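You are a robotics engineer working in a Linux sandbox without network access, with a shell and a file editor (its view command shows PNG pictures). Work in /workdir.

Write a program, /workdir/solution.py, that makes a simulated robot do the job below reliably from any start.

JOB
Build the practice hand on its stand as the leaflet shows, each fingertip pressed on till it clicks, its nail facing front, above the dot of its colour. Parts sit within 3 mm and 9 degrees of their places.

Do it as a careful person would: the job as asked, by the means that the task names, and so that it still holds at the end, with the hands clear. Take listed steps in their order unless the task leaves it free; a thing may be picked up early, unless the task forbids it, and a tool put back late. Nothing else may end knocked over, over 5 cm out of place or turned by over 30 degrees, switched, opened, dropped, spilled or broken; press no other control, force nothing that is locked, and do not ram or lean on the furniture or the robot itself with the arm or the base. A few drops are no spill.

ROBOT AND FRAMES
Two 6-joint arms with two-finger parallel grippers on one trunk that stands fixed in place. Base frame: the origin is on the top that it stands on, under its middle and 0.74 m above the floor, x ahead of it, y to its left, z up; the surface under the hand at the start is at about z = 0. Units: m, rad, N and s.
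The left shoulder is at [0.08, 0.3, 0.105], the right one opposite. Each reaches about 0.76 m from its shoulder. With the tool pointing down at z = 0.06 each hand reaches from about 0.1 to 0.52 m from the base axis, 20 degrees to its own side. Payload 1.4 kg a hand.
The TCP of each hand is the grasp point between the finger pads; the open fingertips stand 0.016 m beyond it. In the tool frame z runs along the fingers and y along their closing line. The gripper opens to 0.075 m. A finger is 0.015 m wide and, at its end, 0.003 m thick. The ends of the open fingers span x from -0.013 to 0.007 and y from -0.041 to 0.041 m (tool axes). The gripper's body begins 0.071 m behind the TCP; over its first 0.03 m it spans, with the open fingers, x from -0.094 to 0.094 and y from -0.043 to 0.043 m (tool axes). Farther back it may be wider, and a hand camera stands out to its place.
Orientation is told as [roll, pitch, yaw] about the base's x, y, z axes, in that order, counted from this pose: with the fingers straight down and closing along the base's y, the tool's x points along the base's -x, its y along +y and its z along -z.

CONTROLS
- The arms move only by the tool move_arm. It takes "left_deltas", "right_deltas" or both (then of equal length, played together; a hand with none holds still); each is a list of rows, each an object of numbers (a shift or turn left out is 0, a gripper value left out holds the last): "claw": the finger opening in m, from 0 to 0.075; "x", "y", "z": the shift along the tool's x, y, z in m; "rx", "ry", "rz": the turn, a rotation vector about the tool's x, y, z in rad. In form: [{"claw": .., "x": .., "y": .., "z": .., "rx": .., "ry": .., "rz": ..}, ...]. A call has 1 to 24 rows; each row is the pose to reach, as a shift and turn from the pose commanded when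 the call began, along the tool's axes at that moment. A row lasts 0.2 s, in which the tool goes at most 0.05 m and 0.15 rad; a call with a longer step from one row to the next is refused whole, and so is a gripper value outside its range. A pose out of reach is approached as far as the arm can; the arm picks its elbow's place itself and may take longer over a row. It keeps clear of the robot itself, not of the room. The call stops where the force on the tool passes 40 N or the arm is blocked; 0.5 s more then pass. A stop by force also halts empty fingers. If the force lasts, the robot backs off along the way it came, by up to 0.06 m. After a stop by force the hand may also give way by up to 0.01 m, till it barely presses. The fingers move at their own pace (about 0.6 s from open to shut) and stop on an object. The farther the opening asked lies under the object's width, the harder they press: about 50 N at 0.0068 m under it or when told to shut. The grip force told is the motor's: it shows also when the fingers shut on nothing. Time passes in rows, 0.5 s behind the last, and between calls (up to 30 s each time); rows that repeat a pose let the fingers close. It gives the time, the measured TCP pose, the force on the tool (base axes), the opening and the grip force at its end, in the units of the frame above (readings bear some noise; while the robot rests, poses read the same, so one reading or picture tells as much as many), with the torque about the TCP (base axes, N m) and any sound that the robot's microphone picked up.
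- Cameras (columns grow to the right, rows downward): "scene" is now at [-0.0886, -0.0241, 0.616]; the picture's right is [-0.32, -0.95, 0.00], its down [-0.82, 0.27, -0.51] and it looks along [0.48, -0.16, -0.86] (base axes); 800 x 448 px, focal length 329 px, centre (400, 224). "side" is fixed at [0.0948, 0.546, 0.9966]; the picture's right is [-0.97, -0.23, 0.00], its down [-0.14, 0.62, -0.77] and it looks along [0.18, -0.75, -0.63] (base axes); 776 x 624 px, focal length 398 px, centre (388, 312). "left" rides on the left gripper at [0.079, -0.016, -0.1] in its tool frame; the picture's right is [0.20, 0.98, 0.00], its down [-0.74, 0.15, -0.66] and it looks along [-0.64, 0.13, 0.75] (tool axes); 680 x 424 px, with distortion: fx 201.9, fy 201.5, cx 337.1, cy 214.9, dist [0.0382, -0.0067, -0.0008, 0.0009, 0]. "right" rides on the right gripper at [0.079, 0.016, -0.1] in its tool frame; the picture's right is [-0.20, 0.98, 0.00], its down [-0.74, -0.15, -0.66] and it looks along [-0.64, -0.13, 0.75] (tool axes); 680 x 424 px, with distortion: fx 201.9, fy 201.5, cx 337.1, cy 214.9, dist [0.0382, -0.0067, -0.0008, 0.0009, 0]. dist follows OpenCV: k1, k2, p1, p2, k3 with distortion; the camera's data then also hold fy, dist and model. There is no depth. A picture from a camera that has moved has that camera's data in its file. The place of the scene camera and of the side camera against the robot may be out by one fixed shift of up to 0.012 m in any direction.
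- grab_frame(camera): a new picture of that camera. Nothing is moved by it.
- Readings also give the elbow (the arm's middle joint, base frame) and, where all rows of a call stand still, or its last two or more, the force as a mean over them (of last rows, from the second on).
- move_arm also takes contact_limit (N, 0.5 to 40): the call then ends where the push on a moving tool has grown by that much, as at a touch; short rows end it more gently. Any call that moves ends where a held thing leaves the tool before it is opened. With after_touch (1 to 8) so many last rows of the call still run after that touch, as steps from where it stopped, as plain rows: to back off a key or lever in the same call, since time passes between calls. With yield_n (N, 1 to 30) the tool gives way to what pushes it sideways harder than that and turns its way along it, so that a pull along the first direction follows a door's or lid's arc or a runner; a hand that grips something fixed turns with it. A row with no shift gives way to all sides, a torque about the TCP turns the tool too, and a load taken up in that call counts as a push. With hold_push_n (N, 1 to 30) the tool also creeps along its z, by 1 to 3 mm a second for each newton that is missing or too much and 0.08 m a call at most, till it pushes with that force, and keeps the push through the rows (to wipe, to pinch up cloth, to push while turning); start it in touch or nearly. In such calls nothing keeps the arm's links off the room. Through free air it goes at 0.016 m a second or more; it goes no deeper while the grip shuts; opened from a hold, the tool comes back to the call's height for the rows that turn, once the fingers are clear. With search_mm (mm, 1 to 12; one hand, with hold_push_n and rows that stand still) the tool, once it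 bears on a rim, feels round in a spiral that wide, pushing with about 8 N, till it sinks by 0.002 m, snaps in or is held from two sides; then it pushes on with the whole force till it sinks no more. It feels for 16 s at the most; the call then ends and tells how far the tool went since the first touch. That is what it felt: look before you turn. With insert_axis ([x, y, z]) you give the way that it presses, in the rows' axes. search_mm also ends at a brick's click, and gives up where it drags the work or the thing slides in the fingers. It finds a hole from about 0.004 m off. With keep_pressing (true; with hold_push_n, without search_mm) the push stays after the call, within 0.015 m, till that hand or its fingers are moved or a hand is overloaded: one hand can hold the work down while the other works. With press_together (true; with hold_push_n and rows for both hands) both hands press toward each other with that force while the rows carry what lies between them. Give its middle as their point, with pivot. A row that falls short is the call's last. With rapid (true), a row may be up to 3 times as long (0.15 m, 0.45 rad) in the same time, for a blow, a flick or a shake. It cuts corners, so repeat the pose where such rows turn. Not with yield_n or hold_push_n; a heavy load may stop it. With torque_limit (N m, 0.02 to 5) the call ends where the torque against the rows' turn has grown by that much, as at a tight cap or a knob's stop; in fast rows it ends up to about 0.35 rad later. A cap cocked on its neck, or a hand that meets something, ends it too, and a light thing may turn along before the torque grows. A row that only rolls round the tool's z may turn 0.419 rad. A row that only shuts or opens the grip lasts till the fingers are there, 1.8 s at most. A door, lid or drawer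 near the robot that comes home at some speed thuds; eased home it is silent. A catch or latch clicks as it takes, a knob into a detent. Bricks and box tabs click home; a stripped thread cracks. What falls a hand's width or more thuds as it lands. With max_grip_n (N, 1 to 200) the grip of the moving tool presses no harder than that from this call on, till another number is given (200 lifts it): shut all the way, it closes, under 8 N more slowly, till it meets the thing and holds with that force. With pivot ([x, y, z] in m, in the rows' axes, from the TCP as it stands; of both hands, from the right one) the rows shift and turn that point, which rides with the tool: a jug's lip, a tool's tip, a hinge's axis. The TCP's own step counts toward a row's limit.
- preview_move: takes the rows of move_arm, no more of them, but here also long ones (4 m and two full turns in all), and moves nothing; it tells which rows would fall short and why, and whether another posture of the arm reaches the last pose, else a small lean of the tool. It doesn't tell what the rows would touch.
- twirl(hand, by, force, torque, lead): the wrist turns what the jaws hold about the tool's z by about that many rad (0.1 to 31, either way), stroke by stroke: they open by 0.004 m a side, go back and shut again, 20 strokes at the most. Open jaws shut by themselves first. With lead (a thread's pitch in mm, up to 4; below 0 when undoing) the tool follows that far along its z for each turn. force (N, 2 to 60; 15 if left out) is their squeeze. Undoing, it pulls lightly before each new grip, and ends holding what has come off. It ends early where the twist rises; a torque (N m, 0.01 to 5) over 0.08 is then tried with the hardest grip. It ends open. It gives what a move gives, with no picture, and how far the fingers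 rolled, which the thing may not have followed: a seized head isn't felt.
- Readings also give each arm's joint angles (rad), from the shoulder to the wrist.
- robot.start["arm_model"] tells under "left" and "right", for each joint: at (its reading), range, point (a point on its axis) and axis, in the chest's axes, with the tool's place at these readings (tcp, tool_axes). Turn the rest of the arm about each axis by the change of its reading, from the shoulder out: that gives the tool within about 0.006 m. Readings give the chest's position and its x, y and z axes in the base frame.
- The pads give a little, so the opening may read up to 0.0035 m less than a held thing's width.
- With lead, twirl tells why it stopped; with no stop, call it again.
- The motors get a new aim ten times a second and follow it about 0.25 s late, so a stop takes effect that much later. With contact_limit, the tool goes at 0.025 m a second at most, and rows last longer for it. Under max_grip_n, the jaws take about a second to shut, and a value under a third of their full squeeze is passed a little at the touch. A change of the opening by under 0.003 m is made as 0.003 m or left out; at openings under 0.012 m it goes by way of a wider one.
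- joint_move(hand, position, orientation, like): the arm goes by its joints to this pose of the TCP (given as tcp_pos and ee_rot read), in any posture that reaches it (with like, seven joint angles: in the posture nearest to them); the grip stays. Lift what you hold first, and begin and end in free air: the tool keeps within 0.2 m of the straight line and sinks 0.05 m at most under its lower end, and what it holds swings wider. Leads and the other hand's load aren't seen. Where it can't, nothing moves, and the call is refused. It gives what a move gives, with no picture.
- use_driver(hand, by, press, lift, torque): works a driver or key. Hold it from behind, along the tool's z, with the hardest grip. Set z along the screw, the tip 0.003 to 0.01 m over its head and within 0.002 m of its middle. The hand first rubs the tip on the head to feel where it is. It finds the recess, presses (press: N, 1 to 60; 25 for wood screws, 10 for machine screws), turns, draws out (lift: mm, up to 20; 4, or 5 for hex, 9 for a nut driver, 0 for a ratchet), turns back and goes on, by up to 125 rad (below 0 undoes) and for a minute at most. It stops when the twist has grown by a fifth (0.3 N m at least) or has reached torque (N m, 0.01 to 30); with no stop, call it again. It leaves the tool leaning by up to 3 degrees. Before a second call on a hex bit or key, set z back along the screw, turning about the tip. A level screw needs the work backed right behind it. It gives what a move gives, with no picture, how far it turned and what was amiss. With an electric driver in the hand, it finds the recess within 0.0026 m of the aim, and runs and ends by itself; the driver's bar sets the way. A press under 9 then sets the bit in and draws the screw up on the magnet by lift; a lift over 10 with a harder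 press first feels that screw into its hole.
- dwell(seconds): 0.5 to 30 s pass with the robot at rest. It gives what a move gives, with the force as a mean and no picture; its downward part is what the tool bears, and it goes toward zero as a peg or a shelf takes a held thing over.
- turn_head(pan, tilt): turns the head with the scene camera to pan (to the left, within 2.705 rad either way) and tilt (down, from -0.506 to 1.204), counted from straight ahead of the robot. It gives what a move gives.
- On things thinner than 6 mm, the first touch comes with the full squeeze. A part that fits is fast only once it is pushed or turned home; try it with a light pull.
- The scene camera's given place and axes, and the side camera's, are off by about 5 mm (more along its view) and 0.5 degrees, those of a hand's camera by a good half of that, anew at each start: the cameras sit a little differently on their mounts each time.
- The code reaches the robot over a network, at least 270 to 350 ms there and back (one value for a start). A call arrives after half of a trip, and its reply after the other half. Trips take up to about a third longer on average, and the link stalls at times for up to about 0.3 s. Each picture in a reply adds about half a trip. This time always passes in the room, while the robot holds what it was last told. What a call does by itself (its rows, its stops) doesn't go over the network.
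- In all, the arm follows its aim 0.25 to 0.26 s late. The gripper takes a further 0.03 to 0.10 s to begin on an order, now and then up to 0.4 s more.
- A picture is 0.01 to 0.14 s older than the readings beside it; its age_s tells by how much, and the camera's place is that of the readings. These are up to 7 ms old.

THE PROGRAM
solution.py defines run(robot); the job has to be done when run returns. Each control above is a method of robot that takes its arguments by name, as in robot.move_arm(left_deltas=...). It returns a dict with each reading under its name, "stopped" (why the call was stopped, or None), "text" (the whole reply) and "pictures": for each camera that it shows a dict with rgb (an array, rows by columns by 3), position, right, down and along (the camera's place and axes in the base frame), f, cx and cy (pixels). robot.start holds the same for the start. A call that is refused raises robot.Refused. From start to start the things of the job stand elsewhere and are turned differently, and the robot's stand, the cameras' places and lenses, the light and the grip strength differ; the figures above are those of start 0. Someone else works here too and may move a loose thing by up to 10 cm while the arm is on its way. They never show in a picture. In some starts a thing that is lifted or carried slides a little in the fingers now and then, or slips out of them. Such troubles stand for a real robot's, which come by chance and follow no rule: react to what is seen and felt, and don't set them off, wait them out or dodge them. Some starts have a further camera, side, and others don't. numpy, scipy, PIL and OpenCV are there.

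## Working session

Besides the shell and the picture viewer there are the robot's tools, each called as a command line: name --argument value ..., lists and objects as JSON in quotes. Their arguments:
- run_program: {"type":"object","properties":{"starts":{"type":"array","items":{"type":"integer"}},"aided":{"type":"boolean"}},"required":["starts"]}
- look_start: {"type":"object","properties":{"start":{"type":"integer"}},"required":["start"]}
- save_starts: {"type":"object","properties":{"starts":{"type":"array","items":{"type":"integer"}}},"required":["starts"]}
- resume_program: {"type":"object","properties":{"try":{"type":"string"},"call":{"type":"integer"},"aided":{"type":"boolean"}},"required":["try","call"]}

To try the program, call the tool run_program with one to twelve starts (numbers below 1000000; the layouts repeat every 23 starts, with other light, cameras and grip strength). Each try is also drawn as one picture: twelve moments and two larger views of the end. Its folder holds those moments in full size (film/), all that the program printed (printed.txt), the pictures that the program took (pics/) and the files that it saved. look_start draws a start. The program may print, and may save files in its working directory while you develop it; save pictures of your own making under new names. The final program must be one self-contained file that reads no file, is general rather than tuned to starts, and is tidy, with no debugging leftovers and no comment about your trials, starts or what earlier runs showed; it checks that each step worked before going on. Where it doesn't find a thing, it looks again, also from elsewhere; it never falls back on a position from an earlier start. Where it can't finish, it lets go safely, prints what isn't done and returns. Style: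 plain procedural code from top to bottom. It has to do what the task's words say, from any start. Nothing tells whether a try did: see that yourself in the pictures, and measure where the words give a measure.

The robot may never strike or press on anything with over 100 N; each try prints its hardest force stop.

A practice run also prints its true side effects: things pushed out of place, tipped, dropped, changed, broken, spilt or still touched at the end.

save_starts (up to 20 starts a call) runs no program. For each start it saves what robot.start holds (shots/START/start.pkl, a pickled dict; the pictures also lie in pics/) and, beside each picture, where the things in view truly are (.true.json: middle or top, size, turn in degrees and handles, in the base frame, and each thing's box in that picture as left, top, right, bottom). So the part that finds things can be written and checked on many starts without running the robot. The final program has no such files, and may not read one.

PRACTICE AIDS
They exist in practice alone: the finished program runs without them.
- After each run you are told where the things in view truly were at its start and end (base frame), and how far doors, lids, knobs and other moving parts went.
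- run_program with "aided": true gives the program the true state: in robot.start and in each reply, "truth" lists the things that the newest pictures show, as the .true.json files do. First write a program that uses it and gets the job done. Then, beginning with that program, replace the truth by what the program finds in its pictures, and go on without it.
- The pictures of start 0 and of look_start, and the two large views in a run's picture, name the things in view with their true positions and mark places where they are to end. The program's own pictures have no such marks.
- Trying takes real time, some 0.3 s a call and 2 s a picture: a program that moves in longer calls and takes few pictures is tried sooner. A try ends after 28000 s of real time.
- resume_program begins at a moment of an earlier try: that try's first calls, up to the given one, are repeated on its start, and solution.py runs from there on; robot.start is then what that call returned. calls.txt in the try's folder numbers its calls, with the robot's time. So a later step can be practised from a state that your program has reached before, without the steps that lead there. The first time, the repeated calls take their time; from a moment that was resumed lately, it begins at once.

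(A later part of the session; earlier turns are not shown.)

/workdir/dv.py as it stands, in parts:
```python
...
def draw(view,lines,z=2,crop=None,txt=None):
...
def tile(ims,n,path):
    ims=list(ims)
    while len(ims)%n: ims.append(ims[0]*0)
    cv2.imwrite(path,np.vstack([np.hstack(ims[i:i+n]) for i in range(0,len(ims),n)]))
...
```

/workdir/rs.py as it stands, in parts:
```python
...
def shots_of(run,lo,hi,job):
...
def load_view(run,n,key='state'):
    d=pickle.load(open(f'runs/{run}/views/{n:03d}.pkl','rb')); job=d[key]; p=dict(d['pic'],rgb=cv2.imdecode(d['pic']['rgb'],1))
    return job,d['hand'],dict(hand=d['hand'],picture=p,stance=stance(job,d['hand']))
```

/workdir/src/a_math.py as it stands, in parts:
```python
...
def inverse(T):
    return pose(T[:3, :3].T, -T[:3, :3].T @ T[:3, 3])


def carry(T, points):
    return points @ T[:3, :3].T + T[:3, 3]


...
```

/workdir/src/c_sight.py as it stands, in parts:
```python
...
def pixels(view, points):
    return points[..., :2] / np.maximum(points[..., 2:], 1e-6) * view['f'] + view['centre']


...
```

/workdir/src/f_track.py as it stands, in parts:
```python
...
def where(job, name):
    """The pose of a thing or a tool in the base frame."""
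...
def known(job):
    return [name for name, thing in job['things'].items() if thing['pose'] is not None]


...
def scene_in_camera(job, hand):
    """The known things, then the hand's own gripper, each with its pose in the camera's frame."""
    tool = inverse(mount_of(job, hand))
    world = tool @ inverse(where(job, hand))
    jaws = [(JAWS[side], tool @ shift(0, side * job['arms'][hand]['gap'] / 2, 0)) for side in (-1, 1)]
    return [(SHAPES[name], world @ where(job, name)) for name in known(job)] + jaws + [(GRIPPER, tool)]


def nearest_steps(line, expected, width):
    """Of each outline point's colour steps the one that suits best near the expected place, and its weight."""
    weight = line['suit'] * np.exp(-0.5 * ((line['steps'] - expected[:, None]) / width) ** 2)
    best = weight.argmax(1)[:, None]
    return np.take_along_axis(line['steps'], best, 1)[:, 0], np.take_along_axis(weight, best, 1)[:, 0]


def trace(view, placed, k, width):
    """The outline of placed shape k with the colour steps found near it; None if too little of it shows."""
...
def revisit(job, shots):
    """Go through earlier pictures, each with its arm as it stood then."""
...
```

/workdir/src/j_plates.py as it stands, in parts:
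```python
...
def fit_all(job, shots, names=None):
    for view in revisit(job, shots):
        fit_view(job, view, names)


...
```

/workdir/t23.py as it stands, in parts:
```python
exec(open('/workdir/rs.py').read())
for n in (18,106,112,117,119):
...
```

```bash
cd /workdir; cat src/g_room.py src/e_shapes.py
```

```text
# ---------------------------------------------------------------- keeping clear of things

def jaw_balls():
    balls = []
    for z in (16, 12, 8, 3, -2, -8, -14, -21, -29, -38, -47, -56, -65):
        back, front, thin, thick = (np.interp(z, JAW[:, 0], JAW[:, k]) for k in range(1, 5))
        for t in np.linspace(0, 1, int((front - back) / (5 if z > -15 else 11)) + 2):
            balls += [(back + t * (front - back), y, z, 0) for y in (0, thin + t * (thick - thin))]
    return np.array(balls) * MM


def string_of_balls(a, b, count):
    return np.linspace(a, b, count) * MM


JAW_BALLS = jaw_balls()
BODY_BALLS = np.vstack([string_of_balls((x, -44, -79, 12), (x, 44, -79, 12), 6) for x in (-86, -66, -46, -26, -6)]
                       + [string_of_balls((-44, 0, -110, 34), (-44, 0, -185, 34), 4), string_of_balls((-88, -25, -98, 13), (-88, 25, -98, 13), 3)])
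CAMERA_BALLS = string_of_balls((-15, 0, -135, 8), (65, 16, -120, 8), 6), string_of_balls((88, 17, -113, 24), (0, 0, 0, 0), 1)
LINK_BALLS = {1: string_of_balls((0, 0, 0, 55), (0, 0, 264, 48), 7),
              2: np.vstack([string_of_balls((-55, 0, 20, 42), (-60, 0, 245, 38), 7)]),
              3: string_of_balls((-15, 0, 74, 34), (-80, 0, 74, 34), 3)}


def gripper_balls(hand, gap):
    """Balls (x, y, z, radius) that cover the gripper, in the tool's axes."""
    jaw = JAW_BALLS + [0, gap / 2, 0, 0]
    return np.vstack([jaw, jaw * [1, -1, 1, 1], BODY_BALLS, np.vstack(CAMERA_BALLS) * [1, -SIDE[hand], 1, 1]])


def balls_at(T, balls):
    places = balls[:, :3] @ np.swapaxes(T[..., :3, :3], -1, -2) + T[..., None, :3, 3]
    return np.concatenate([places, np.broadcast_to(balls[:, 3:], places.shape[:-1] + (1,))], -1)


def arm_balls(foot, q):
    frames = link_frames(foot, q)
    return np.concatenate([balls_at(frames[k], balls) for k, balls in LINK_BALLS.items()], -2)


def distance(lofts, points):
    """How far points lie outside the lofts; below zero inside."""
    nearest = np.full(len(points), np.inf)
    x, y, z = points.T
    for rows in lofts:
        a, b, r, x0, y0 = (np.interp(z, rows[:, 0], rows[:, k]) if np.ptp(rows[:, k]) else rows[0, k] for k in range(1, 6))
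        u, v = abs(x - x0) - a + r, abs(y - y0) - b + r
        side = np.hypot(np.maximum(u, 0), np.maximum(v, 0)) + np.minimum(np.maximum(u, v), 0) - r
        end = np.maximum(rows[0, 0] - z, z - rows[-1, 0])
        nearest = np.minimum(nearest, np.hypot(np.maximum(side, 0), np.maximum(end, 0)) + np.minimum(np.maximum(side, end), 0))
    return nearest


def obstacle(shape, T, margin=0.0):
    return dict(lofts=shape['lofts'], middle=carry(T, shape['centre']), radius=shape['radius'], back=inverse(T), margin=margin)


def clearance(obstacles, balls, enough=0.03):
    """For each set of balls (sets, balls, 4) the least room to the obstacles, up to what is enough."""
    room = np.full(len(balls), enough)
    middle = balls[..., :3].mean(1)
    radius = (norm(balls[..., :3] - middle[:, None]) + balls[..., 3]).max(1)
    for thing in obstacles:
        reach = thing['radius'] + thing['margin'] + enough
        near = np.flatnonzero(norm(middle - thing['middle']) < radius + reach)
        row, column = np.nonzero(((balls[near, :, :3] - thing['middle']) ** 2).sum(-1) < (balls[near, :, 3] + reach) ** 2)
        if len(row):
            close = balls[near[row], column]
            np.minimum.at(room, near[row], distance(thing['lofts'], carry(thing['back'], close[:, :3])) - close[:, 3] - thing['margin'])
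    return room


def post(x, y, low, high, radius):
    """An upright cylinder as an obstacle."""
    half = (high - low) / 2
    lofts = [loft([(-half, radius, radius, radius), (half, radius, radius, radius)])]
    return obstacle(dict(lofts=lofts, centre=np.zeros(3), radius=np.hypot(half, radius)), shift(x, y, low + half))


def rides_on(job, name, carrier):
    while name not in (carrier, None, *HANDS):
        name = job['things'][name]['on']
    return name == carrier


def surroundings(job, hand, without=()):
    """What an arm has to keep clear of; the other one is parked while it works."""
    other, foot = OTHER[hand], foot_of(job, OTHER[hand])
    things = [obstacle(SHAPES[name], where(job, name), 0.008 * (name == 'leaflet')) for name in known(job)
              if name not in without and not rides_on(job, name, hand)]
    balls = [arm_balls(foot, PARKED[other]), balls_at(forward(foot, PARKED[other]), OTHER_HAND)]
    robot = [post(x, y, z - r, z + r, r) for x, y, z, r in np.vstack(balls)] + [post(0.06, 0.3 * SIDE[other], 0, 0.1, 0.06)]
    return things + robot + job['room'] + CAMERA_POLE


def load_balls(name, held):
    """Points on a part that has pose `held` in the tool's axes."""
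    bulk = SHAPES[name]['bulk']
    _, keep = np.unique(np.rint(bulk / 0.005), axis=0, return_index=True)
    return np.c_[carry(held, bulk[keep]), np.zeros(len(keep))]


def room_for(job, hand, q, balls, obstacles, enough=0.03):
    """The room that the arm, and the balls that ride on its tool, have at joint angles q (n, 6); -1 out of range."""
    room, read = np.full(len(q), -1.0), q - misreading(job['arms'][hand])
    fine = np.flatnonzero(np.all((read > LOWEST + 0.03) & (read < HIGHEST - 0.03), 1))
    foot, own_foot = foot_of(job, hand), [post(0.06, 0.3 * SIDE[hand], 0, 0.11, 0.07)]
    for k in range(0, len(fine), 200):
        rows = fine[k:k + 200]
        links, tool = arm_balls(foot, q[rows]), forward(foot, q[rows])
        bulky = balls_at(tool, OTHER_HAND)[:, :, None]
        itself = (norm(bulky[..., :3] - links[:, None, :7, :3]) - bulky[..., 3] - links[:, None, :7, 3]).min((1, 2))
        placed = balls_at(tool, balls)
        above_table = np.minimum(*[(b[..., 2] - b[..., 3] - sample(job['clutter'], b[..., :2] / CELL + 50)).min(1) for b in (placed, links[:, 2:])])
        wrist = carry(inverse(foot), (tool @ inverse(TCP))[:, :3, 3])
        off_axis = wrist[:, 0] * np.cos(q[rows, 0]) + wrist[:, 1] * np.sin(q[rows, 0]) - 0.045
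        refused = [norm((read[rows] - each) * JOINT_REACH) - 0.02 for each in job['arms'][hand]['refused']]
        room[rows] = np.min([clearance(obstacles + own_foot, placed, enough), clearance(obstacles, links[:, 2:], enough), itself + 0.012, above_table, off_axis, *refused], 0)
    return room


CELL = 0.02
OTHER_HAND = np.array([(0, 0, -5, 45), (-40, 0, -60, 70), (-44, 0, -150, 45), (85, 0, -113, 40), (25, 0, -128, 25)]) * MM
CAMERA_POLE = [post(0, 0, 0, 0.03, 0.05)] + [post(-0.22 * z, 0, z, z + 0.1, 0.045) for z in np.arange(0, 0.6, 0.1)]


# ---------------------------------------------------------------- the things of the job (mm)
# A part's origin lies where it rests on its seat; z is up, -y its front, +x the thumb's side.
# A loft is a stack of rounded rectangles, each given as: z, half length, half width, corner radius, x, y.

FINGERS = {'thumb': (30, 10.75), 'index finger': (50, 9.0), 'long finger': (62, 9.0), 'ring finger': (50, 9.0), 'little finger': (34, 8.0)}
TIPS = {'red tip': (RED, 9.6), 'pink tip': (PINK, 8.1), 'yellow tip': (YELLOW, 8.1), 'teal tip': (TEAL, 8.1), 'blue tip': (BLUE, 7.67)}
PLATES = {'leaflet': 24, 'stand': 24, 'finger holder': 16, 'palm holder': 20}
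HOLDERS = ('finger holder', 'palm holder')
SOCKETS = dict(zip(FINGERS, [(61, 0, 50), (33, 0, 82), (11, 0, 82), (-11, 0, 82), (-33, 0, 82)]))
FINGER_GIRTH = [(0, 0.94), (0.1, 0.975), (0.33, 0.942), (0.58, 0.985), (0.85, 0.9), (1, 0.862)]
OVAL = 0.947
TIP_GIRTH = [(0, 0.978), (6, 0.995), (12, 0.993), (18, 0.935), (23, 0.765), (25.5, 0.52), (26.9, 0.11)]
NAIL = [(9, 3.0, -7.9, 0.55), (11, 5.95, -7.75, 1.9), (18, 7.05, -7.7, 3.05), (26, 6.65, -7.3, 2.65), (32, 4.95, -7.0, 1.25), (35, 2.5, -6.7, 0.2), (36, 0.8, -6.8, 0.2)]
WRIST = [(0, 28.8, 19.65), (1.5, 29.9, 20.45), (10.6, 29.15, 19.8), (22.2, 27.8, 18.85), (32.7, 27.6, 17.8), (42, 27.9, 17.0)]
PALM = [(0, 27.6, 16.9, 0), (5.7, 29.6, 16.75, 0.1), (19.2, 35.5, 16.4, 1.6), (40.4, 41.05, 15.6, 0), (61.7, 45.05, 14.9, 0), (79.8, 45.9, 12.9, 0.1), (82, 43.3, 10.7, 0)]
THUMB_BALL = [(8, 9.4, 9.4, 26.0), (17.3, 17.05, 14.9, 33.9), (32, 17.8, 14.0, 51.2), (42.2, 14.8, 12.6, 57.8), (50, 11.1, 10.9, 61.0)]
# Pegs: half length, half width, height; the holes for them are a little wider, and both are chamfered.
WRIST_TENON, PALM_TENON, PEG, STUD = (14.95, 9.95, -16), (13.9, 6.95, -20), (5.15, 4.0, -14), (3.85, 2.9, 9)
HOLE_PLAY, HOLE_CHAMFER, PEG_CHAMFER = 0.33, 1.0, 0.7
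# A jaw's cross sections: z, x of its back and front edge, thickness at the back and at the front.
JAW = np.array([(-66, -94, 7, 14, 26), (-49, -94, 6, 12, 26.5), (-36, -65, 6, 9, 20), (-27, -50, 6, 7, 15.5), (-9, -27, 6, 4.5, 6.5), (16, -6.5, 5, 2.8, 2.8)])

# Each part's place in the finished hand, in the leaflet's order: what it sits on, and where.
SEATS = {'wrist': ('stand', shift(0, 8 * MM, 0)), 'palm': ('wrist', shift(0, 0, 42 * MM)),
         **{name: ('palm', shift(*np.array(at) * MM)) for name, at in SOCKETS.items()},
         **{tip: (finger, shift(0, 0, FINGERS[finger][0] * MM)) for tip, finger in zip(TIPS, FINGERS)}}
# Where the parts are kept, unless they have been left lying about.
STORES = {'wrist': ('palm holder', shift(0, -55 * MM, 0)), 'palm': ('palm holder', shift(-12.6 * MM, 50 * MM, 4 * MM)),
          **{name: ('finger holder', shift(x * MM, 50 * MM, 2 * MM)) for name, x in zip(FINGERS, (-39, 78, 39, -78, 0))},
          **{name: ('finger holder', shift(x * MM, -50 * MM, 0)) for name, x in zip(TIPS, (0, 39, -78, 78, -39))}}


def loft(rows, x=0.0, y=0.0, z=0.0):
    return np.array([(*row, 0, 0)[:6] for row in rows], float) + [z, 0, 0, 0, x, y]


def oblong(z, a, b, x=0.0, y=0.0):
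    return ring(z, a, b, 0.3, x, y, n=1)


def peg_of(name):
    return STUD if name in TIPS else PEG if name in FINGERS else PALM_TENON if name == 'palm' else WRIST_TENON


def alike(name, T):
    """The poses in which a part looks and fits as it does at T."""
    return [T] if name in TIPS or name == 'palm' else [T, T @ spin(EZ, np.pi)]


def peg(size, z=0.0):
    a, b, height = size
    c = np.sign(height) * PEG_CHAMFER
    return STEEL, loft(sorted([(0, a, b, 1.0), (height - c, a, b, 1.0), (height, a - abs(c), b - abs(c), 0.4)]), z=z)


def hole(size, around, x, y, z):
    play = 2 * HOLE_PLAY if around == GREY else HOLE_PLAY
    a, b, facing = size[0] + play, size[1] + play, 1 if size[2] < 0 else -1
    return [(HOLE, around, oblong(z - facing * HOLE_CHAMFER, a, b, x, y)[::facing], 1),
            (HOLE, around, oblong(z, a + HOLE_CHAMFER, b + HOLE_CHAMFER, x, y)[::facing], -1)]


def built(lofts, marks=(), extra=(), facets=6):
    pieces = [(colour, np.vstack([ring(*row, n=facets if row[3] > 2 else 2) for row in rows[k:k + 2]]))
              for colour, rows in lofts if colour is not None for k in range(len(rows) - 1)]
    shape = solid(pieces + list(extra), marks)
    shape['lofts'] = [rows * MM for _, rows in lofts]
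    for key, points in (('hull', shape['bulk']), ('coloured', np.vstack([points for colour, points in pieces + list(extra) if colour != STEEL]))):
        shape[key] = points[ConvexHull(points).vertices]
    shape['blur'] = np.diag(np.r_[[0.12 * MM] * 3, [0.15 * MM / shape['radius']] * 3] ** 2)
    return shape


def stand_shape():
    marks = hole(WRIST_TENON, PURPLE, 0, 8, 0) + [(WHITE, PURPLE, oblong(0, 71.1, 12.1, 0, -36), 0)]
    marks += [(colour, WHITE, ring(0, 8.5, 8.5, 8.5, x, -36), 0) for (colour, _), (x, _, _) in zip(TIPS.values(), SOCKETS.values())]
    return built([(PURPLE, loft([(-22, 75, 55, 12.2), (-1, 75, 55, 12.2), (0, 74, 54, 11.2)]))], marks)


def on_leaflet(points):
    """Points of the sheet (x, height) on its leaning board; its drawing of the stand's dots lies where the stand has them."""
    return np.c_[points[:, 0], 0.528 * points[:, 1] - 0.040, points[:, 1]]


def leaflet_shape():
    marks = [(colour, WHITE, on_leaflet(ring(0, 8, 7, 7, x, 7)), 0) for (colour, _), x in zip(TIPS.values(), (57, 32, 12, -8.5, -29))]
    marks += [(PURPLE, WHITE, on_leaflet(ring(0, 68.5, 44.5, 9, 1.5, 37.5)), 0)]
    shape = built([(WHITE, loft([(-24, 210, 97, 1, -123, 44.4), (241, 210, 3, 1, -123, 90.4)]))], marks)
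    return dict(shape, blur=np.diag(doubt(2, 1) ** 2))


def holder_shape(name):
    kept = {part: T[:2, 3] / MM for part, (on, T) in STORES.items() if on == name}
    pins = [(GREY, loft([(0, 2.6, 1.8, 0.5), (7, 2.6, 1.8, 0.5)], *at)) for part, at in kept.items() if part in TIPS]
    holes = [mark for part, at in kept.items() if part not in TIPS for mark in hole(peg_of(part), GREY, *at, 0)]
    return built([(GREY, loft([(0.8 - PLATES[name], 100, 120, 10), (0, 100, 120, 10)]))] + pins, holes)


def wrist_shape():
    return built([(SKIN, loft([(z, a, b, b * 0.999) for z, a, b in WRIST])), peg(WRIST_TENON)], hole(PALM_TENON, SKIN, 0, 0, 42))


def palm_shape():
    lofts = [(SKIN, loft([(z, a, b, b * 0.985, x) for z, a, b, x in rows])) for rows in (PALM, THUMB_BALL)]
    return built(lofts + [peg(PALM_TENON)], [mark for at in SOCKETS.values() for mark in hole(PEG, SKIN, *at)])


def finger_shape(length, girth):
    body = loft([(t * length, girth * s, girth * s * OVAL, girth * s * OVAL) for t, s in FINGER_GIRTH])
    return built([(SKIN, body), peg(PEG), peg(STUD, length)], facets=5)


def tip_shape(colour, girth):
    body = loft([(z, 8 * s, 8 * s * OVAL, 8 * s * OVAL) for z, s in TIP_GIRTH]) * np.r_[1, [girth / 8] * 5]
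    t = np.array([-1, -1, -0.67, -0.33, 0, 0.33, 0.67, 1, 1])
    back = np.r_[0.6, np.zeros(7), 0.6]
    nail = np.vstack([np.c_[t * w * girth / 8, (y + curl * t * t + back) * girth / 8, z + 0 * t] for z, w, y, curl in NAIL]) * MM
    nail_room = loft([(z, w, 0.45 * w, 0.45 * w, 0, y + 0.45 * w) for z, w, y, _ in NAIL]) * np.r_[1, [girth / 8] * 5]
    return built([(SKIN, body), (None, nail_room)], hole(STUD, SKIN, 0, 0, 0), [(colour, nail)], facets=5)


def jaw_shape(side):
    rims = [np.array([(back, 0, z), (front, 0, z), (back, thin, z), (front, thick, z)]) * [MM, side * MM, MM] for z, back, front, thin, thick in JAW]
    return solid([(DARK, np.vstack(rims[k:k + 2])) for k in range(len(rims) - 1)])


SHAPES = {'leaflet': leaflet_shape(), 'stand': stand_shape(), 'finger holder': holder_shape('finger holder'), 'palm holder': holder_shape('palm holder'),
          'wrist': wrist_shape(), 'palm': palm_shape(), **{name: finger_shape(*size) for name, size in FINGERS.items()},
          **{name: tip_shape(*look) for name, look in TIPS.items()}}
JAWS = {side: jaw_shape(side) for side in (-1, 1)}
GRIPPER = solid([(DARK, np.array([(x, y, z) for x in (-94, 9) for y in (-65, 65) for z in (-61, -200)]) * MM)])
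```

```bash
cd /workdir; cat src/j_spots.py; cat src/c_sight.py src/d_view.py; cat dv.py; ls runs/034_start1 | head -50; tail -5 runs/034_start1/calls.txt
```

```text
# ---------------------------------------------------------------- finding parts that lie about

def unexplained(job, view):
    """How much each pixel looks like a part that is not known yet; nan where a known thing could look the same."""
    add_known(job, view)
    nails = np.max([view['like'][colour] for colour, _ in TIPS.values()], 0) * ~grown(view['colour'] == PURPLE, 3)
    masked = grown(np.isin(view['colour'], (WHITE, *HUES)), 3) | (view['free'] == 0)
    return np.where(masked, np.float32('nan'), np.maximum(view['like'][SKIN], nails))


def find_spots(job, shots):
    """Lumps within reach at which the pictures agree on a part's colours, the surest first."""
    grid = np.array([level_grid((0.3, 0), 0.9, 0.005, z)[:, 90:280] for z in (0.012, 0.028, 0.045, 0.065)])
    votes = np.zeros((2,) + grid.shape[:-1], np.float32)
    for view in revisit(job, shots):
        image = unexplained(job, view)
        seen = seen_at(view, grid, np.where(np.isnan(image), image, cv2.dilate(np.nan_to_num(image), np.ones((3, 3), np.uint8))))
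        weight = ramp(norm(grid - view['camera'][:3, 3]), 0.9, 0.5) * ~np.isnan(seen)
        votes += [weight * np.nan_to_num(seen), weight]
    reached = np.min([norm(grid - FOOT[hand][:3, 3]) for hand in HANDS], 0) < 0.72
    share, spots = reached * votes[0] / (votes[1] + 1), []
    while share.max() > 0.45:
        at = np.unravel_index(share.argmax(), share.shape)
        labels = ndimage.label(share > 0.8 * share[at], np.ones((3, 3, 3)))[0]
        lump = grid[labels == labels[at]]
        middle = lump.mean(0)
        spots.append(dict(middle=middle, radius=np.clip(norm(lump - middle).max(), 0.02, 0.08), share=share[at]))
        share[norm((grid - middle)[..., :2]) < spots[-1]['radius'] + 0.02] = 0
    return spots


def tangent_planes(view, image, spot):
    """Planes through the camera (outward normal, offset, weight) that touch the blob which a view shows at a spot."""
    local = carry(inverse(view['camera']), spot['middle'])
    uv, reach = pixels(view, local), spot['radius'] / max(local[2], 0.05) * view['f'][0]
    labels, count = ndimage.label(grown(np.nan_to_num(image) > 0.4, 1))
    v, u = np.nonzero(np.nan_to_num(image) > 0.4)
    votes = np.bincount(labels[v, u], norm(np.c_[u, v] - uv) < 0.8 * reach, count + 1)
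    blob = np.c_[u, v][votes[labels[v, u]] > max(0.2 * votes.max(), 6)]
    if not len(blob):
        return np.zeros((0, 5))
    angles = np.arange(0, 360, 22.5) * DEG
    ways = np.c_[np.cos(angles), np.sin(angles)]
    touch = blob[(blob @ ways.T).argmax(0)]
    rays = rays_at(view, touch + 0.5 * ways)
    normals = unit(np.c_[ways, -(ways * rays[:, :2]).sum(1)]) @ view['camera'][:3, :3].T
    free = ~grown(np.isnan(image), 2)[touch[:, 1], touch[:, 0]]
    return np.c_[normals, normals @ view['camera'][:3, 3], np.full(len(ways), 1 / (0.0008 + 0.005 * norm(local)))][free]


def ground_at(job, place):
    """The height of what a loose part would rest on there."""
    tops = [PLATES[name] * MM for name in known(job) if name in ('stand', *HOLDERS)
            and distance(SHAPES[name]['lofts'][:1], carry(inverse(where(job, name)), place[None]) * [1, 1, 0] - 0.005 * EZ) < 0]
    return max(tops, default=0.0)


def touching_poses(name, planes, ground, turns):
    """For each turn of a part, the place at which it best touches the planes and the ground, and the misfit."""
    coloured, whole = (SHAPES[name][key].astype(np.float32) for key in ('coloured', 'hull'))
    normals, weights = np.vstack([planes[:, :3], -EZ]), np.r_[planes[:, 4], 1 / 0.001]
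    reach = [(normal @ turns).astype(np.float32) @ points.T for normal, points in zip(normals, [coloured] * len(planes) + [whole])]
    left, weight = np.r_[planes[:, 3], -ground] - np.array([each.max(1) for each in reach]).T, np.ones((len(turns), 1))
    for _ in range(3):
        weighted = (weight * weights ** 2)[..., None] * normals
        places = np.linalg.solve(weighted.transpose(0, 2, 1) @ normals + np.eye(3), weighted.transpose(0, 2, 1) @ left[..., None])[..., 0]
        errors = (left - places @ normals.T) * weights
        weight = 1 / (1 + errors ** 2 / 4)
    return places, np.log1p(errors ** 2 / 4).mean(1)


def guesses_for(job, name, planes, ground):
    """The different poses in which a part fits best between the planes, as (misfit, name, pose)."""
    random = job['random']
    turns = Rotation.from_quat(random.normal(size=(5000, 4))).as_matrix()
    for spread in (0.12, 0.04):
        best = turns[touching_poses(name, planes, ground, turns)[1].argsort()[:300]]
        turns = np.vstack([best, np.repeat(best, 9, 0) @ Rotation.from_rotvec(random.normal(0, spread, (2700, 3))).as_matrix()])
    places, misfits = touching_poses(name, planes, ground, turns)
    guesses = []
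    while len(guesses) < 12 and np.isfinite(misfits.min()):
        k = misfits.argmin()
        guesses.append((misfits[k], name, pose(turns[k], places[k])))
        for T in alike(name, guesses[-1][2]):
            misfits[np.einsum('nij,ij->n', turns, T[:3, :3]) > 1 + 2 * np.cos(28 * DEG)] = np.inf
    return guesses


def close_shots(job, target, sides):
    """Pictures of a target from these sides, by the hand that gets nearest."""
    def nearest(hand, side):
        tried = ((distance, viewpoint(job, hand, target, distance, side)) for distance in (0.12, 0.15, 0.18, 0.22, 0.27, 0.33, 0.4))
        return next((each for each in tried if each[1] is not None), (1, None))

    ways = {hand: [nearest(hand, side) for side in sides(unit((FOOT[hand][:3, 3] - target) * [1, 1, 0]))] for hand in HANDS}
    hand, shots = min(HANDS, key=lambda hand: sum(distance for distance, _ in ways[hand])), []
    for _, q in ways[hand]:
        if q is not None and attempt(travel, job, hand, q):
            shots.append(take_shot(job, hand))
    return shots


def identify(job, spot, shots):
    """Find out which of the missing parts lies at a spot, and how."""
    planes = [np.zeros((0, 5))]
    for view in revisit(job, shots):
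        fit_view(job, view, tries=3)
        planes.append(tangent_planes(view, unexplained(job, view), spot))
    planes = np.vstack(planes)
    if len(planes) < 20:
        return None
    guesses = [each for name in missing(job) for each in guesses_for(job, name, planes, ground_at(job, spot['middle']))]
    guesses.sort(key=lambda each: each[0])
    guesses = [(name, None, T) for misfit, name, T in guesses[:24] if misfit < 1.5 * guesses[0][0] + 0.1]
    shares, poses = try_guesses(job, shots, guesses, doubt(2.5, 9))
    if shares.max() < 0.42:
        return None
    name = guesses[shares.argmax()][0]
    put(job, name, None, poses[shares.argmax()], doubt(2, 3))
    return name


def missing(job):
    return [name for name in SEATS if name not in known(job)]


def find_loose(job, shots):
    """Have a close look at each lump of the parts' colours, till no part is missing."""
    seen = []
    while missing(job) and len(seen) < 10:
        spots = find_spots(job, shots)
        job['room'] = [post(*spot['middle'][:2], 0, 0.04 + spot['radius'], spot['radius']) for spot in spots if spot['share'] > 0.6]
        fresh = [spot for spot in spots if all(norm(spot['middle'] - place) > 0.015 for place in seen)]
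        if not fresh:
            return
        seen.append(fresh[0]['middle'])
        close = close_shots(job, seen[-1], lambda home: [EZ] + [unit(EZ + turn(EZ * angle) @ home) for angle in (1.2, 0, -1.2)])
        name = identify(job, fresh[0], close)
        if name in FINGERS:
            T = where(job, name)
            ends = [unit(end * T[:3, 2] + 0.45 * EZ) for end in (1, -1) if end * T[2, 2] > -0.5]
            find_roll(job, close + close_shots(job, T[:3, 3], lambda _: ends), name)
    job['room'] *= bool(missing(job))


def map_clutter(job, shots):
    """Map how high the dark and the strongly coloured things reach that are no part of the job."""
    levels = np.array([0.025, 0.05, 0.08, 0.11, 0.14, 0.18])
    grid = np.array([level_grid((0, 0), 50 * CELL, CELL, z) for z in levels])
    votes = np.zeros((2,) + grid.shape[:-1])
    for view in revisit(job, shots):
        add_known(job, view)
        foreign = ((view['like'][WHITE] < -4.5) | (view['depth'] > 0.4)) & (view['like'][SKIN] < 0.2)
        seen = seen_at(view, grid, (foreign & (view['colour'] < 0)).astype(np.float32))
        votes += [seen > 0.5, seen <= 0.5]
    robot = [norm((grid - foot[:3, 3])[..., :2]) for foot in (np.eye(4), *FOOT.values())]
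    filled = np.cumprod((votes[0] > 1) & (votes[1] < 0.3 * votes[0]) & (np.min(robot, 0) > 0.13), 0)
    job['clutter'] = (filled * levels[:, None, None]).max(0).astype(np.float32)
    for drop in (0.01, 0.04, 0.08):
        job['clutter'] = np.maximum(job['clutter'], cv2.dilate(job['clutter'], np.ones((3, 3), np.uint8)) - drop)


# ---------------------------------------------------------------- solids

def ring(z, a, b, r, x=0.0, y=0.0, n=6):
    """A rectangle of half sides a, b with corners rounded by r (mm), at height z."""
    t = np.concatenate([np.linspace(k, k + 1, n + 1) for k in range(4)]) * np.pi / 2
    sx, sy = np.repeat([1, -1, -1, 1], n + 1), np.repeat([1, 1, -1, -1], n + 1)
    return np.c_[x + sx * (a - r) + r * np.cos(t), y + sy * (b - r) + r * np.sin(t), z + 0 * t] * MM


def solid(pieces, marks=()):
    """Convex pieces (colour, points) and marks (colour, colour around it, closed outline, lean).

    A mark with a lean is an edge of a hole's chamfer, which shows only from its front (1) or its back (-1).
    """
    corners, planes, first, edges, faces, colours = [], [], [], [], [], []
    for colour, points in pieces:
        hull = ConvexHull(points)
        _, keep, face = np.unique(hull.equations.round(5), axis=0, return_index=True, return_inverse=True)
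        face = face.ravel() + sum(map(len, planes))
        first.append(sum(map(len, planes)))
        planes.append(hull.equations[keep])
        for k in range(3):
            other = hull.neighbors[:, k]
            real = face < face[other]
            edges.append(np.delete(hull.simplices, k, 1)[real] + sum(map(len, corners)))
            faces.append(np.c_[face, face[other]][real])
            colours += [(colour, -1)] * real.sum()
        corners.append(points)
    bulk = np.vstack(corners)
    planes = np.vstack(planes)
    faces = np.vstack(faces)
    normals = [planes[faces]]
    for colour, around, line, lean in marks:
        up = unit(np.cross(line - line.mean(0), np.roll(line, -1, 0) - line.mean(0)).sum(0))
        k = np.arange(len(line))
        edges.append(np.c_[k, np.roll(k, -1)] + sum(map(len, corners)))
        inward = np.cross(up, unit(np.roll(line, -1, 0) - line))
        both = np.stack([up + 0 * line, lean * (up + inward) if lean else up + 0 * line], 1)
        normals.append(np.concatenate([both, -(both * line[:, None]).sum(2, keepdims=True)], 2))
        colours += [(colour, around)] * len(line)
        corners.append(line)
    centre = (bulk.min(0) + bulk.max(0)) / 2
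    return dict(corners=np.vstack(corners), bulk=bulk, planes=planes, first=np.array(first), edges=np.vstack(edges),
                sides=np.concatenate(normals), edge_colours=np.array(colours), colours=np.array([c for c, _ in pieces]),
                centre=centre, radius=norm(bulk - centre).max())


def cast(shape, eye, rays):
    """Depth at which each ray from eye enters the shape (inf if it misses) and the colour met there."""
    depth, colour = np.full(len(rays), np.inf), np.full(len(rays), -1)
    to = shape['centre'] - eye
    near = np.flatnonzero(norm(np.cross(unit(rays), to)) < shape['radius'])
    if len(near):
        planes = shape['planes'].astype(np.float32)
        slope = rays[near].astype(np.float32) @ planes[:, :3].T
        t = -(planes[:, :3] @ eye + planes[:, 3]).astype(np.float32) / np.where(slope == 0, np.float32(1e-12), slope)
        enter = np.maximum.reduceat(np.where(slope < 0, t, -np.inf), shape['first'], 1)
        leave = np.minimum.reduceat(np.where(slope >= 0, t, np.inf), shape['first'], 1)
        enter = np.where((enter < leave) & (enter > 0), enter, np.inf)
        depth[near], colour[near] = enter.min(1), shape['colours'][enter.argmin(1)]
    return depth, colour


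def cast_all(placed, rays):
    """Depth, colour and number of the nearest of the placed shapes (shape, pose in the camera's frame)."""
    depth, colour, owner = np.full(len(rays), np.inf), np.full(len(rays), -1), np.full(len(rays), -1)
    for k, (shape, T) in enumerate(placed):
        d, c = cast(shape, -T[:3, :3].T @ T[:3, 3], rays @ T[:3, :3])
        nearer = d < depth
        depth[nearer], colour[nearer], owner[nearer] = d[nearer], c[nearer], k
    return depth, colour, owner


def pixels(view, points):
    return points[..., :2] / np.maximum(points[..., 2:], 1e-6) * view['f'] + view['centre']


def rays_at(view, uv):
    return np.concatenate([(uv - view['centre']) / view['f'], np.ones(uv.shape[:-1] + (1,))], -1)


def in_picture(view, uv, border=0):
    h, w = view['valid'].shape
    u, v = np.rint(np.clip(uv, -1, 9999)).astype(int).T
    inside = (u >= 0) & (u < w) & (v >= 0) & (v < h)
    return inside & (view['valid'][v.clip(0, h - 1), u.clip(0, w - 1)] > border)


def outline(view, placed, k, spacing=3.0):
    """Points on the visible outline and marks of placed shape k, with what lies on either side of them."""
    shape, T = placed[k]
    eye = -T[:3, :3].T @ T[:3, 3]
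    facing = shape['sides'][..., :3] @ eye + shape['sides'][..., 3] > 0
    mark = shape['edge_colours'][:, 1] >= 0
    chosen = np.flatnonzero(np.where(mark, facing.all(1), facing[:, 0] != facing[:, 1]))
    a, b = shape['corners'][shape['edges'][chosen].T]
    middle = (a + b) / 2 - eye
    length = np.cumsum(norm(np.cross(b - a, unit(middle))) / np.maximum(norm(middle), 0.04)) * view['f'].mean()
    at = np.arange(spacing / 2, length[-1], spacing) if len(length) else np.zeros(0)
    e = np.searchsorted(length, at)
    start = np.r_[0, length][e]
    part = (at - start) / (length[e] - start)
    local = a[e] + part[:, None] * (b - a)[e]
    point = carry(T, local)
    uv = pixels(view, point)
    keep = (point[:, 2] > 0.02) & in_picture(view, uv, 4)
    e, part, local, point, uv = e[keep], part[keep], local[keep], point[keep], uv[keep]
    along, edge = unit((b - a)[e]), chosen[e]
    sides = shape['sides'][edge, :, :3]
    outward = np.where(mark[edge, None], np.cross(along, sides[:, 0]), sides.sum(1))
    tangent = unit(pixels(view, carry(T, local + 1e-4 * along)) - uv)
    normal = np.c_[tangent[:, 1], -tangent[:, 0]]
    normal *= np.sign(((pixels(view, carry(T, local + 1e-4 * outward)) - uv) * normal).sum(1))[:, None]
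    inner, outer = shape['edge_colours'][edge].T
    depth, colour, owner = cast_all(placed, rays_at(view, np.vstack([uv - normal, uv + 2.5 * normal])))
    n = len(uv)
    own = (owner[:n] == k) & ((colour[:n] == inner) | mark[edge]) & (depth[:n] > point[:, 2] - np.where(mark[edge], 0.006, 0.02))
    free = np.where(mark[edge], (owner[n:] == k) & (depth[n:] > point[:, 2] - 0.006) | (depth[n:] > point[:, 2]),
                    (colour[n:] != inner) & ((depth[n:] > point[:, 2] - 0.002) | (owner[n:] == k)))
    keep = own & free
    found = dict(local=local, uv=uv, normal=normal, inner=inner, outer=np.where(mark[edge], outer, colour[n:]), edge=edge, part=part)
    return {key: value[keep] for key, value in found.items()}


def sample(image, uv):
    uv = uv.astype(np.float32)
    flat = uv.reshape(-1, 2)
    flat = np.pad(flat, ((0, -len(flat) % 1024 + 1024), (0, 0))).reshape(-1, 1024, 2)
    got = cv2.remap(image, flat, None, cv2.INTER_LINEAR, borderMode=cv2.BORDER_REPLICATE)
    return got.reshape((-1,) + image.shape[2:])[:uv.size // 2].reshape(uv.shape[:-1] + image.shape[2:])


def edge_profiles(view, line, reach):
    """For each outline point, the steps of colour along its normal: their places (px) and how well they suit."""
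    steps = np.arange(-reach - 3, reach + 3.25, 0.5)
    uv = line['uv'][:, None] + steps[:, None] * line['normal'][:, None]
    aside = line['normal'][:, None, ::-1] * [0.8, -0.8]
    colour = sum(sample(view['rgb'], uv + k * aside) for k in (-1, 0, 1)) / 3
    like = np.zeros(uv.shape[:2], np.float32)
    for c in np.unique(line['inner']):
        like[line['inner'] == c] = sample(view['like'][c], uv[line['inner'] == c])
    inner, outer = (like[:, :-12] + like[:, 2:-10]) / 2, (like[:, 10:-2] + like[:, 12:]) / 2
    change = unit(colour[:, 10:-2] - colour[:, 2:-10])
    slope = colour[:, 2:] - colour[:, :-2]
    before, here, after = [(slope[:, k:slope.shape[1] - 10 + k] * change).sum(-1) for k in (4, 5, 6)]
    strength = norm(slope)
    peak = (strength[:, 5:-5] >= strength[:, 4:-6]) & (strength[:, 5:-5] > strength[:, 6:-4])
    fine = np.clip((after - before) / np.maximum(2 * (2 * here - before - after), 1e-6), -1, 1)
    any_step = 0.3 * ((line['inner'] == STEEL) & (line['outer'] != SKIN))[:, None]
    suit = peak * np.clip(inner - outer, any_step, 1) * np.clip(here / 0.04, 0, 1)
    best = np.argsort(-suit, 1)[:, :3]
    return np.take_along_axis(steps[6:-6] + 0.5 * fine, best, 1), np.take_along_axis(suit, best, 1)


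def pixel_slopes(view, T, line):
    """How far each outline point moves along its normal (px) as its shape, at T in the camera, is nudged."""
    point = carry(T, line['local'])
    nf = line['normal'] * view['f']
    own = np.c_[nf, -(nf * point[:, :2]).sum(1) / point[:, 2]] / point[:, 2:] @ T[:3, :3]
    return np.c_[own, np.cross(line['local'], own)]


# ---------------------------------------------------------------- pictures

SKIN, GREY, PURPLE, WHITE, DARK, RED, PINK, YELLOW, TEAL, BLUE, HOLE, STEEL = range(12)
HUES = {SKIN: (-35, 24, 0.06, 0.16), RED: (7, 17, 0.4, 0.7), PINK: (28, 19, 0.15, 0.35), YELLOW: (-82, 22, 0.25, 0.6),
        TEAL: (178, 25, 0.2, 0.5), BLUE: (127, 25, 0.3, 0.55)}


def ramp(x, low, high):
    return np.clip((x - low) / (high - low), 0, 1)


def table_tint(picture):
    """The colour cast of a camera, from the bright surfaces in its picture."""
    rgb = picture['rgb'][8:230:4, ::4].reshape(-1, 3) + 4.0
    rgb = rgb[rgb[:, 1] >= np.percentile(rgb[:, 1], 60)]
    return np.median(rgb / rgb[:, 1:2], 0)


def prepare(picture, tint):
    """The picture without distortion and colour cast, with a map of likeness for each colour."""
    f = np.array([picture['f'], picture.get('fy', picture['f'])])
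    centre = np.array([picture['cx'], picture['cy']]) - 0.5
    K = np.array([[f[0], 0, centre[0]], [0, f[1], centre[1]], [0, 0, 1]])
    h, w = picture['rgb'].shape[:2]
    u, v = cv2.initUndistortRectifyMap(K, np.array(picture.get('dist', np.zeros(5)), float), None, K, (w, h), cv2.CV_32FC1)
    rgb = cv2.remap((picture['rgb'] + np.float32(4)) / tint.astype(np.float32), u, v, cv2.INTER_CUBIC, borderMode=cv2.BORDER_REPLICATE)
    rgb = np.maximum(rgb, 1) / np.percentile(rgb[:h // 2:3, ::3, 1], 90)
    red, green, blue = np.log(cv2.GaussianBlur(rgb, (0, 0), 0.6)).transpose(2, 0, 1)
    depth, hue = cv2.cartToPolar(red - green, blue - green, angleInDegrees=True)
    like = {c: ramp(abs((hue - middle + 180) % 360 - 180), width, width / 2) * ramp(depth, low, high)
            for c, (middle, width, low, high) in HUES.items()}
    like.update(dict.fromkeys((GREY, PURPLE, DARK, HOLE), -4 * green))
    like.update({WHITE: 4 * green, STEEL: -like[SKIN]})
    valid = np.minimum(np.minimum(u, w - 1 - u), np.minimum(v - 2, h - 1 - v))
    return dict(rgb=rgb, like=like, valid=valid, f=f, centre=centre, hue=hue, depth=depth)
"dev loader: execs src pieces + drawing helpers"
import glob,pickle,sys,time,json,os
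for _f in sorted(glob.glob('/workdir/src/*.py')): exec(compile(open(_f).read(),_f,'exec'))
np.set_printoptions(precision=3,suppress=True,linewidth=220)
def draw(view,lines,z=2,crop=None,txt=None):
    im=(np.clip(view['rgb'][:,:,::-1]*.85,0,1)**.8*255).astype(np.uint8)
    x0=y0=0
    if crop is not None:
        x0,y0,w,h=[int(c) for c in crop]; x0=int(np.clip(x0,0,im.shape[1]-w)); y0=int(np.clip(y0,0,im.shape[0]-h)); im=im[y0:y0+h,x0:x0+w]
    im=cv2.resize(im,None,fx=z,fy=z,interpolation=cv2.INTER_CUBIC)
    for l in (lines.values() if isinstance(lines,dict) else lines):
        for i,uv in enumerate(l['uv']):
            c=(0,220,0) if 'weight' not in l or l['weight'][i]>.2 else (0,0,255)
            p=((uv-[x0,y0]+0.5)*z-0.5)
            if z>=2.5: cv2.circle(im,(int(p[0]*16),int(p[1]*16)),12,c,-1,cv2.LINE_AA,4)
            else: cv2.circle(im,(int(round(p[0])),int(round(p[1]))),0,c,-1)
    if txt is not None: cv2.putText(im,str(txt),(5,20),0,0.55,(0,0,255),2)
    return im
def tile(ims,n,path):
    ims=list(ims)
    while len(ims)%n: ims.append(ims[0]*0)
    cv2.imwrite(path,np.vstack([np.hstack(ims[i:i+n]) for i in range(0,len(ims),n)]))
TN={'hand stand':'stand','practice little finger':'little finger','practice finger':'finger','practice long finger':'long finger','practice thumb':'thumb','wrist piece':'wrist','palm piece':'palm','finger holder':'finger holder','palm holder':'palm holder',**{c+' fingertip':c+' tip' for c in('red','pink','yellow','teal','blue')}}
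def true_poses(things):
    "upright things only are right"
    out={}
    for t in things:
        n=TN.get(t['name'])
        if 'leaflet' in t['name']: out['leaflet']=pose(turn(EZ*t['yaw']*DEG),[*t['centre'][:2],.024])@shift(.123,-.0444,0)
        if n is None: continue
        c=np.array(t['centre']); R=turn(EZ*t['yaw']*DEG)
        z=PLATES[n]*MM if n in PLATES else t['foot_top_z'][0]+(0 if n in TIPS else .016 if n=='wrist' else .02 if n=='palm' else .014)
        T=pose(R,[c[0],c[1],z])
        if n=='palm': T=T@shift(-0.0126,0,0)
        if n=='finger': out.setdefault('_f',[]).append(T)
        elif t['tilt']<12: out[n]=T
    if 'finger holder' in out:
        for T in out.get('_f',[]): out['index finger' if (inverse(out['finger holder'])@T)[0,3]>0 else 'ring finger']=T
    out.pop('_f',0)
    return out
def seed_truth(job,things,spread=1.):
    TP=true_poses(things)
    for n in PLATES:
        if n in TP: put(job,n,None,TP[n],doubt(spread,spread/2,0.05,0.1))
    for n,T in TP.items():
        if n in PLATES: continue
        on,S=STORES[n]
        if on not in TP: continue
        if norm((TP[on]@S)[:3,3]-T[:3,3])<.004: put(job,n,on,S,doubt(.4,1.5,.7,.2))
        else: put(job,n,None,T,doubt(1.5,3,5 if n=='wrist' else 1,1))
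calls.txt
cp_100.pkl
cp_131.pkl
cp_159.pkl
cp_189.pkl
cp_232.pkl
cp_267.pkl
cp_296.pkl
cp_333.pkl
cp_366.pkl
cp_420.pkl
cp_468.pkl
cp_512.pkl
cp_580.pkl
cp_6.pkl
cp_637.pkl
cp_703.pkl
cp_71.pkl
cp_781.pkl
cp_850.pkl
film
film.png
log.txt
pics
printed.txt
solution.py
survey1.pkl
survey2.pkl
survey3.pkl
survey4.pkl
survey5.pkl
views
915 2189.6 s move_arm
916 2194.7 s move_arm
917 2195.0 s grab_frame
918 2198.8 s move_arm
919 2199.1 s grab_frame
```

```bash
cd /workdir; export OMP_NUM_THREADS=1 OPENBLAS_NUM_THREADS=1; cat > t24.py <<'E'
exec(open('/workdir/rs.py').read())
ims=[]
for run,lo,hi in (('034_start1',620,636),('034_start0',1190,1205)):
    n=max(int(os.path.basename(f)[:3]) for f in glob.glob(f'runs/{run}/views/*.pkl'))
    job,h,_=load_view(run,n)
    sh=shots_of(run,lo,hi,job)[-2:]
    fit_all(job,sh)
    order=known(job)
    for v in revisit(job,sh):
        placed=scene_in_camera(job,v['hand']); L={}
        for name in SEATS:
            l=trace(v,placed,order.index(name),1.2)
            if l: l['weight']=nearest_steps(l,np.zeros(len(l['uv'])),1.2)[1]; L[name]=l
        print(run,v['hand'],{k:(len(l['uv']),round(float(l['weight'].mean()),2)) for k,l in L.items()})
        c=pixels(v,carry(inverse(v['camera']),carry(where(job,'stand'),.14*EZ)))
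        ims.append(draw(v,L,3,(c[0]-125,c[1]-110,250,220)))
tile(ims,2,'v/a.png')
E
python t24.py
```

```text
034_start1 right {'wrist': (41, 0.77), 'palm': (35, 0.76), 'thumb': (31, 0.75), 'red tip': (59, 0.61), 'pink tip': (47, 0.51), 'yellow tip': (71, 0.68), 'teal tip': (71, 0.75), 'blue tip': (77, 0.43)}
034_start1 right {'wrist': (72, 0.62), 'palm': (79, 0.5), 'thumb': (37, 0.62), 'index finger': (32, 0.23), 'long finger': (29, 0.3), 'ring finger': (19, 0.27), 'little finger': (20, 0.36), 'red tip': (99, 0.36), 'pink tip': (8, 0.08), 'blue tip': (31, 0.19)}
034_start0 left {'wrist': (17, 0.72), 'palm': (13, 0.8), 'thumb': (23, 0.59), 'red tip': (60, 0.43)}
034_start0 left {'wrist': (18, 0.86), 'palm': (11, 0.6), 'thumb': (24, 0.67), 'red tip': (50, 0.58)}
```

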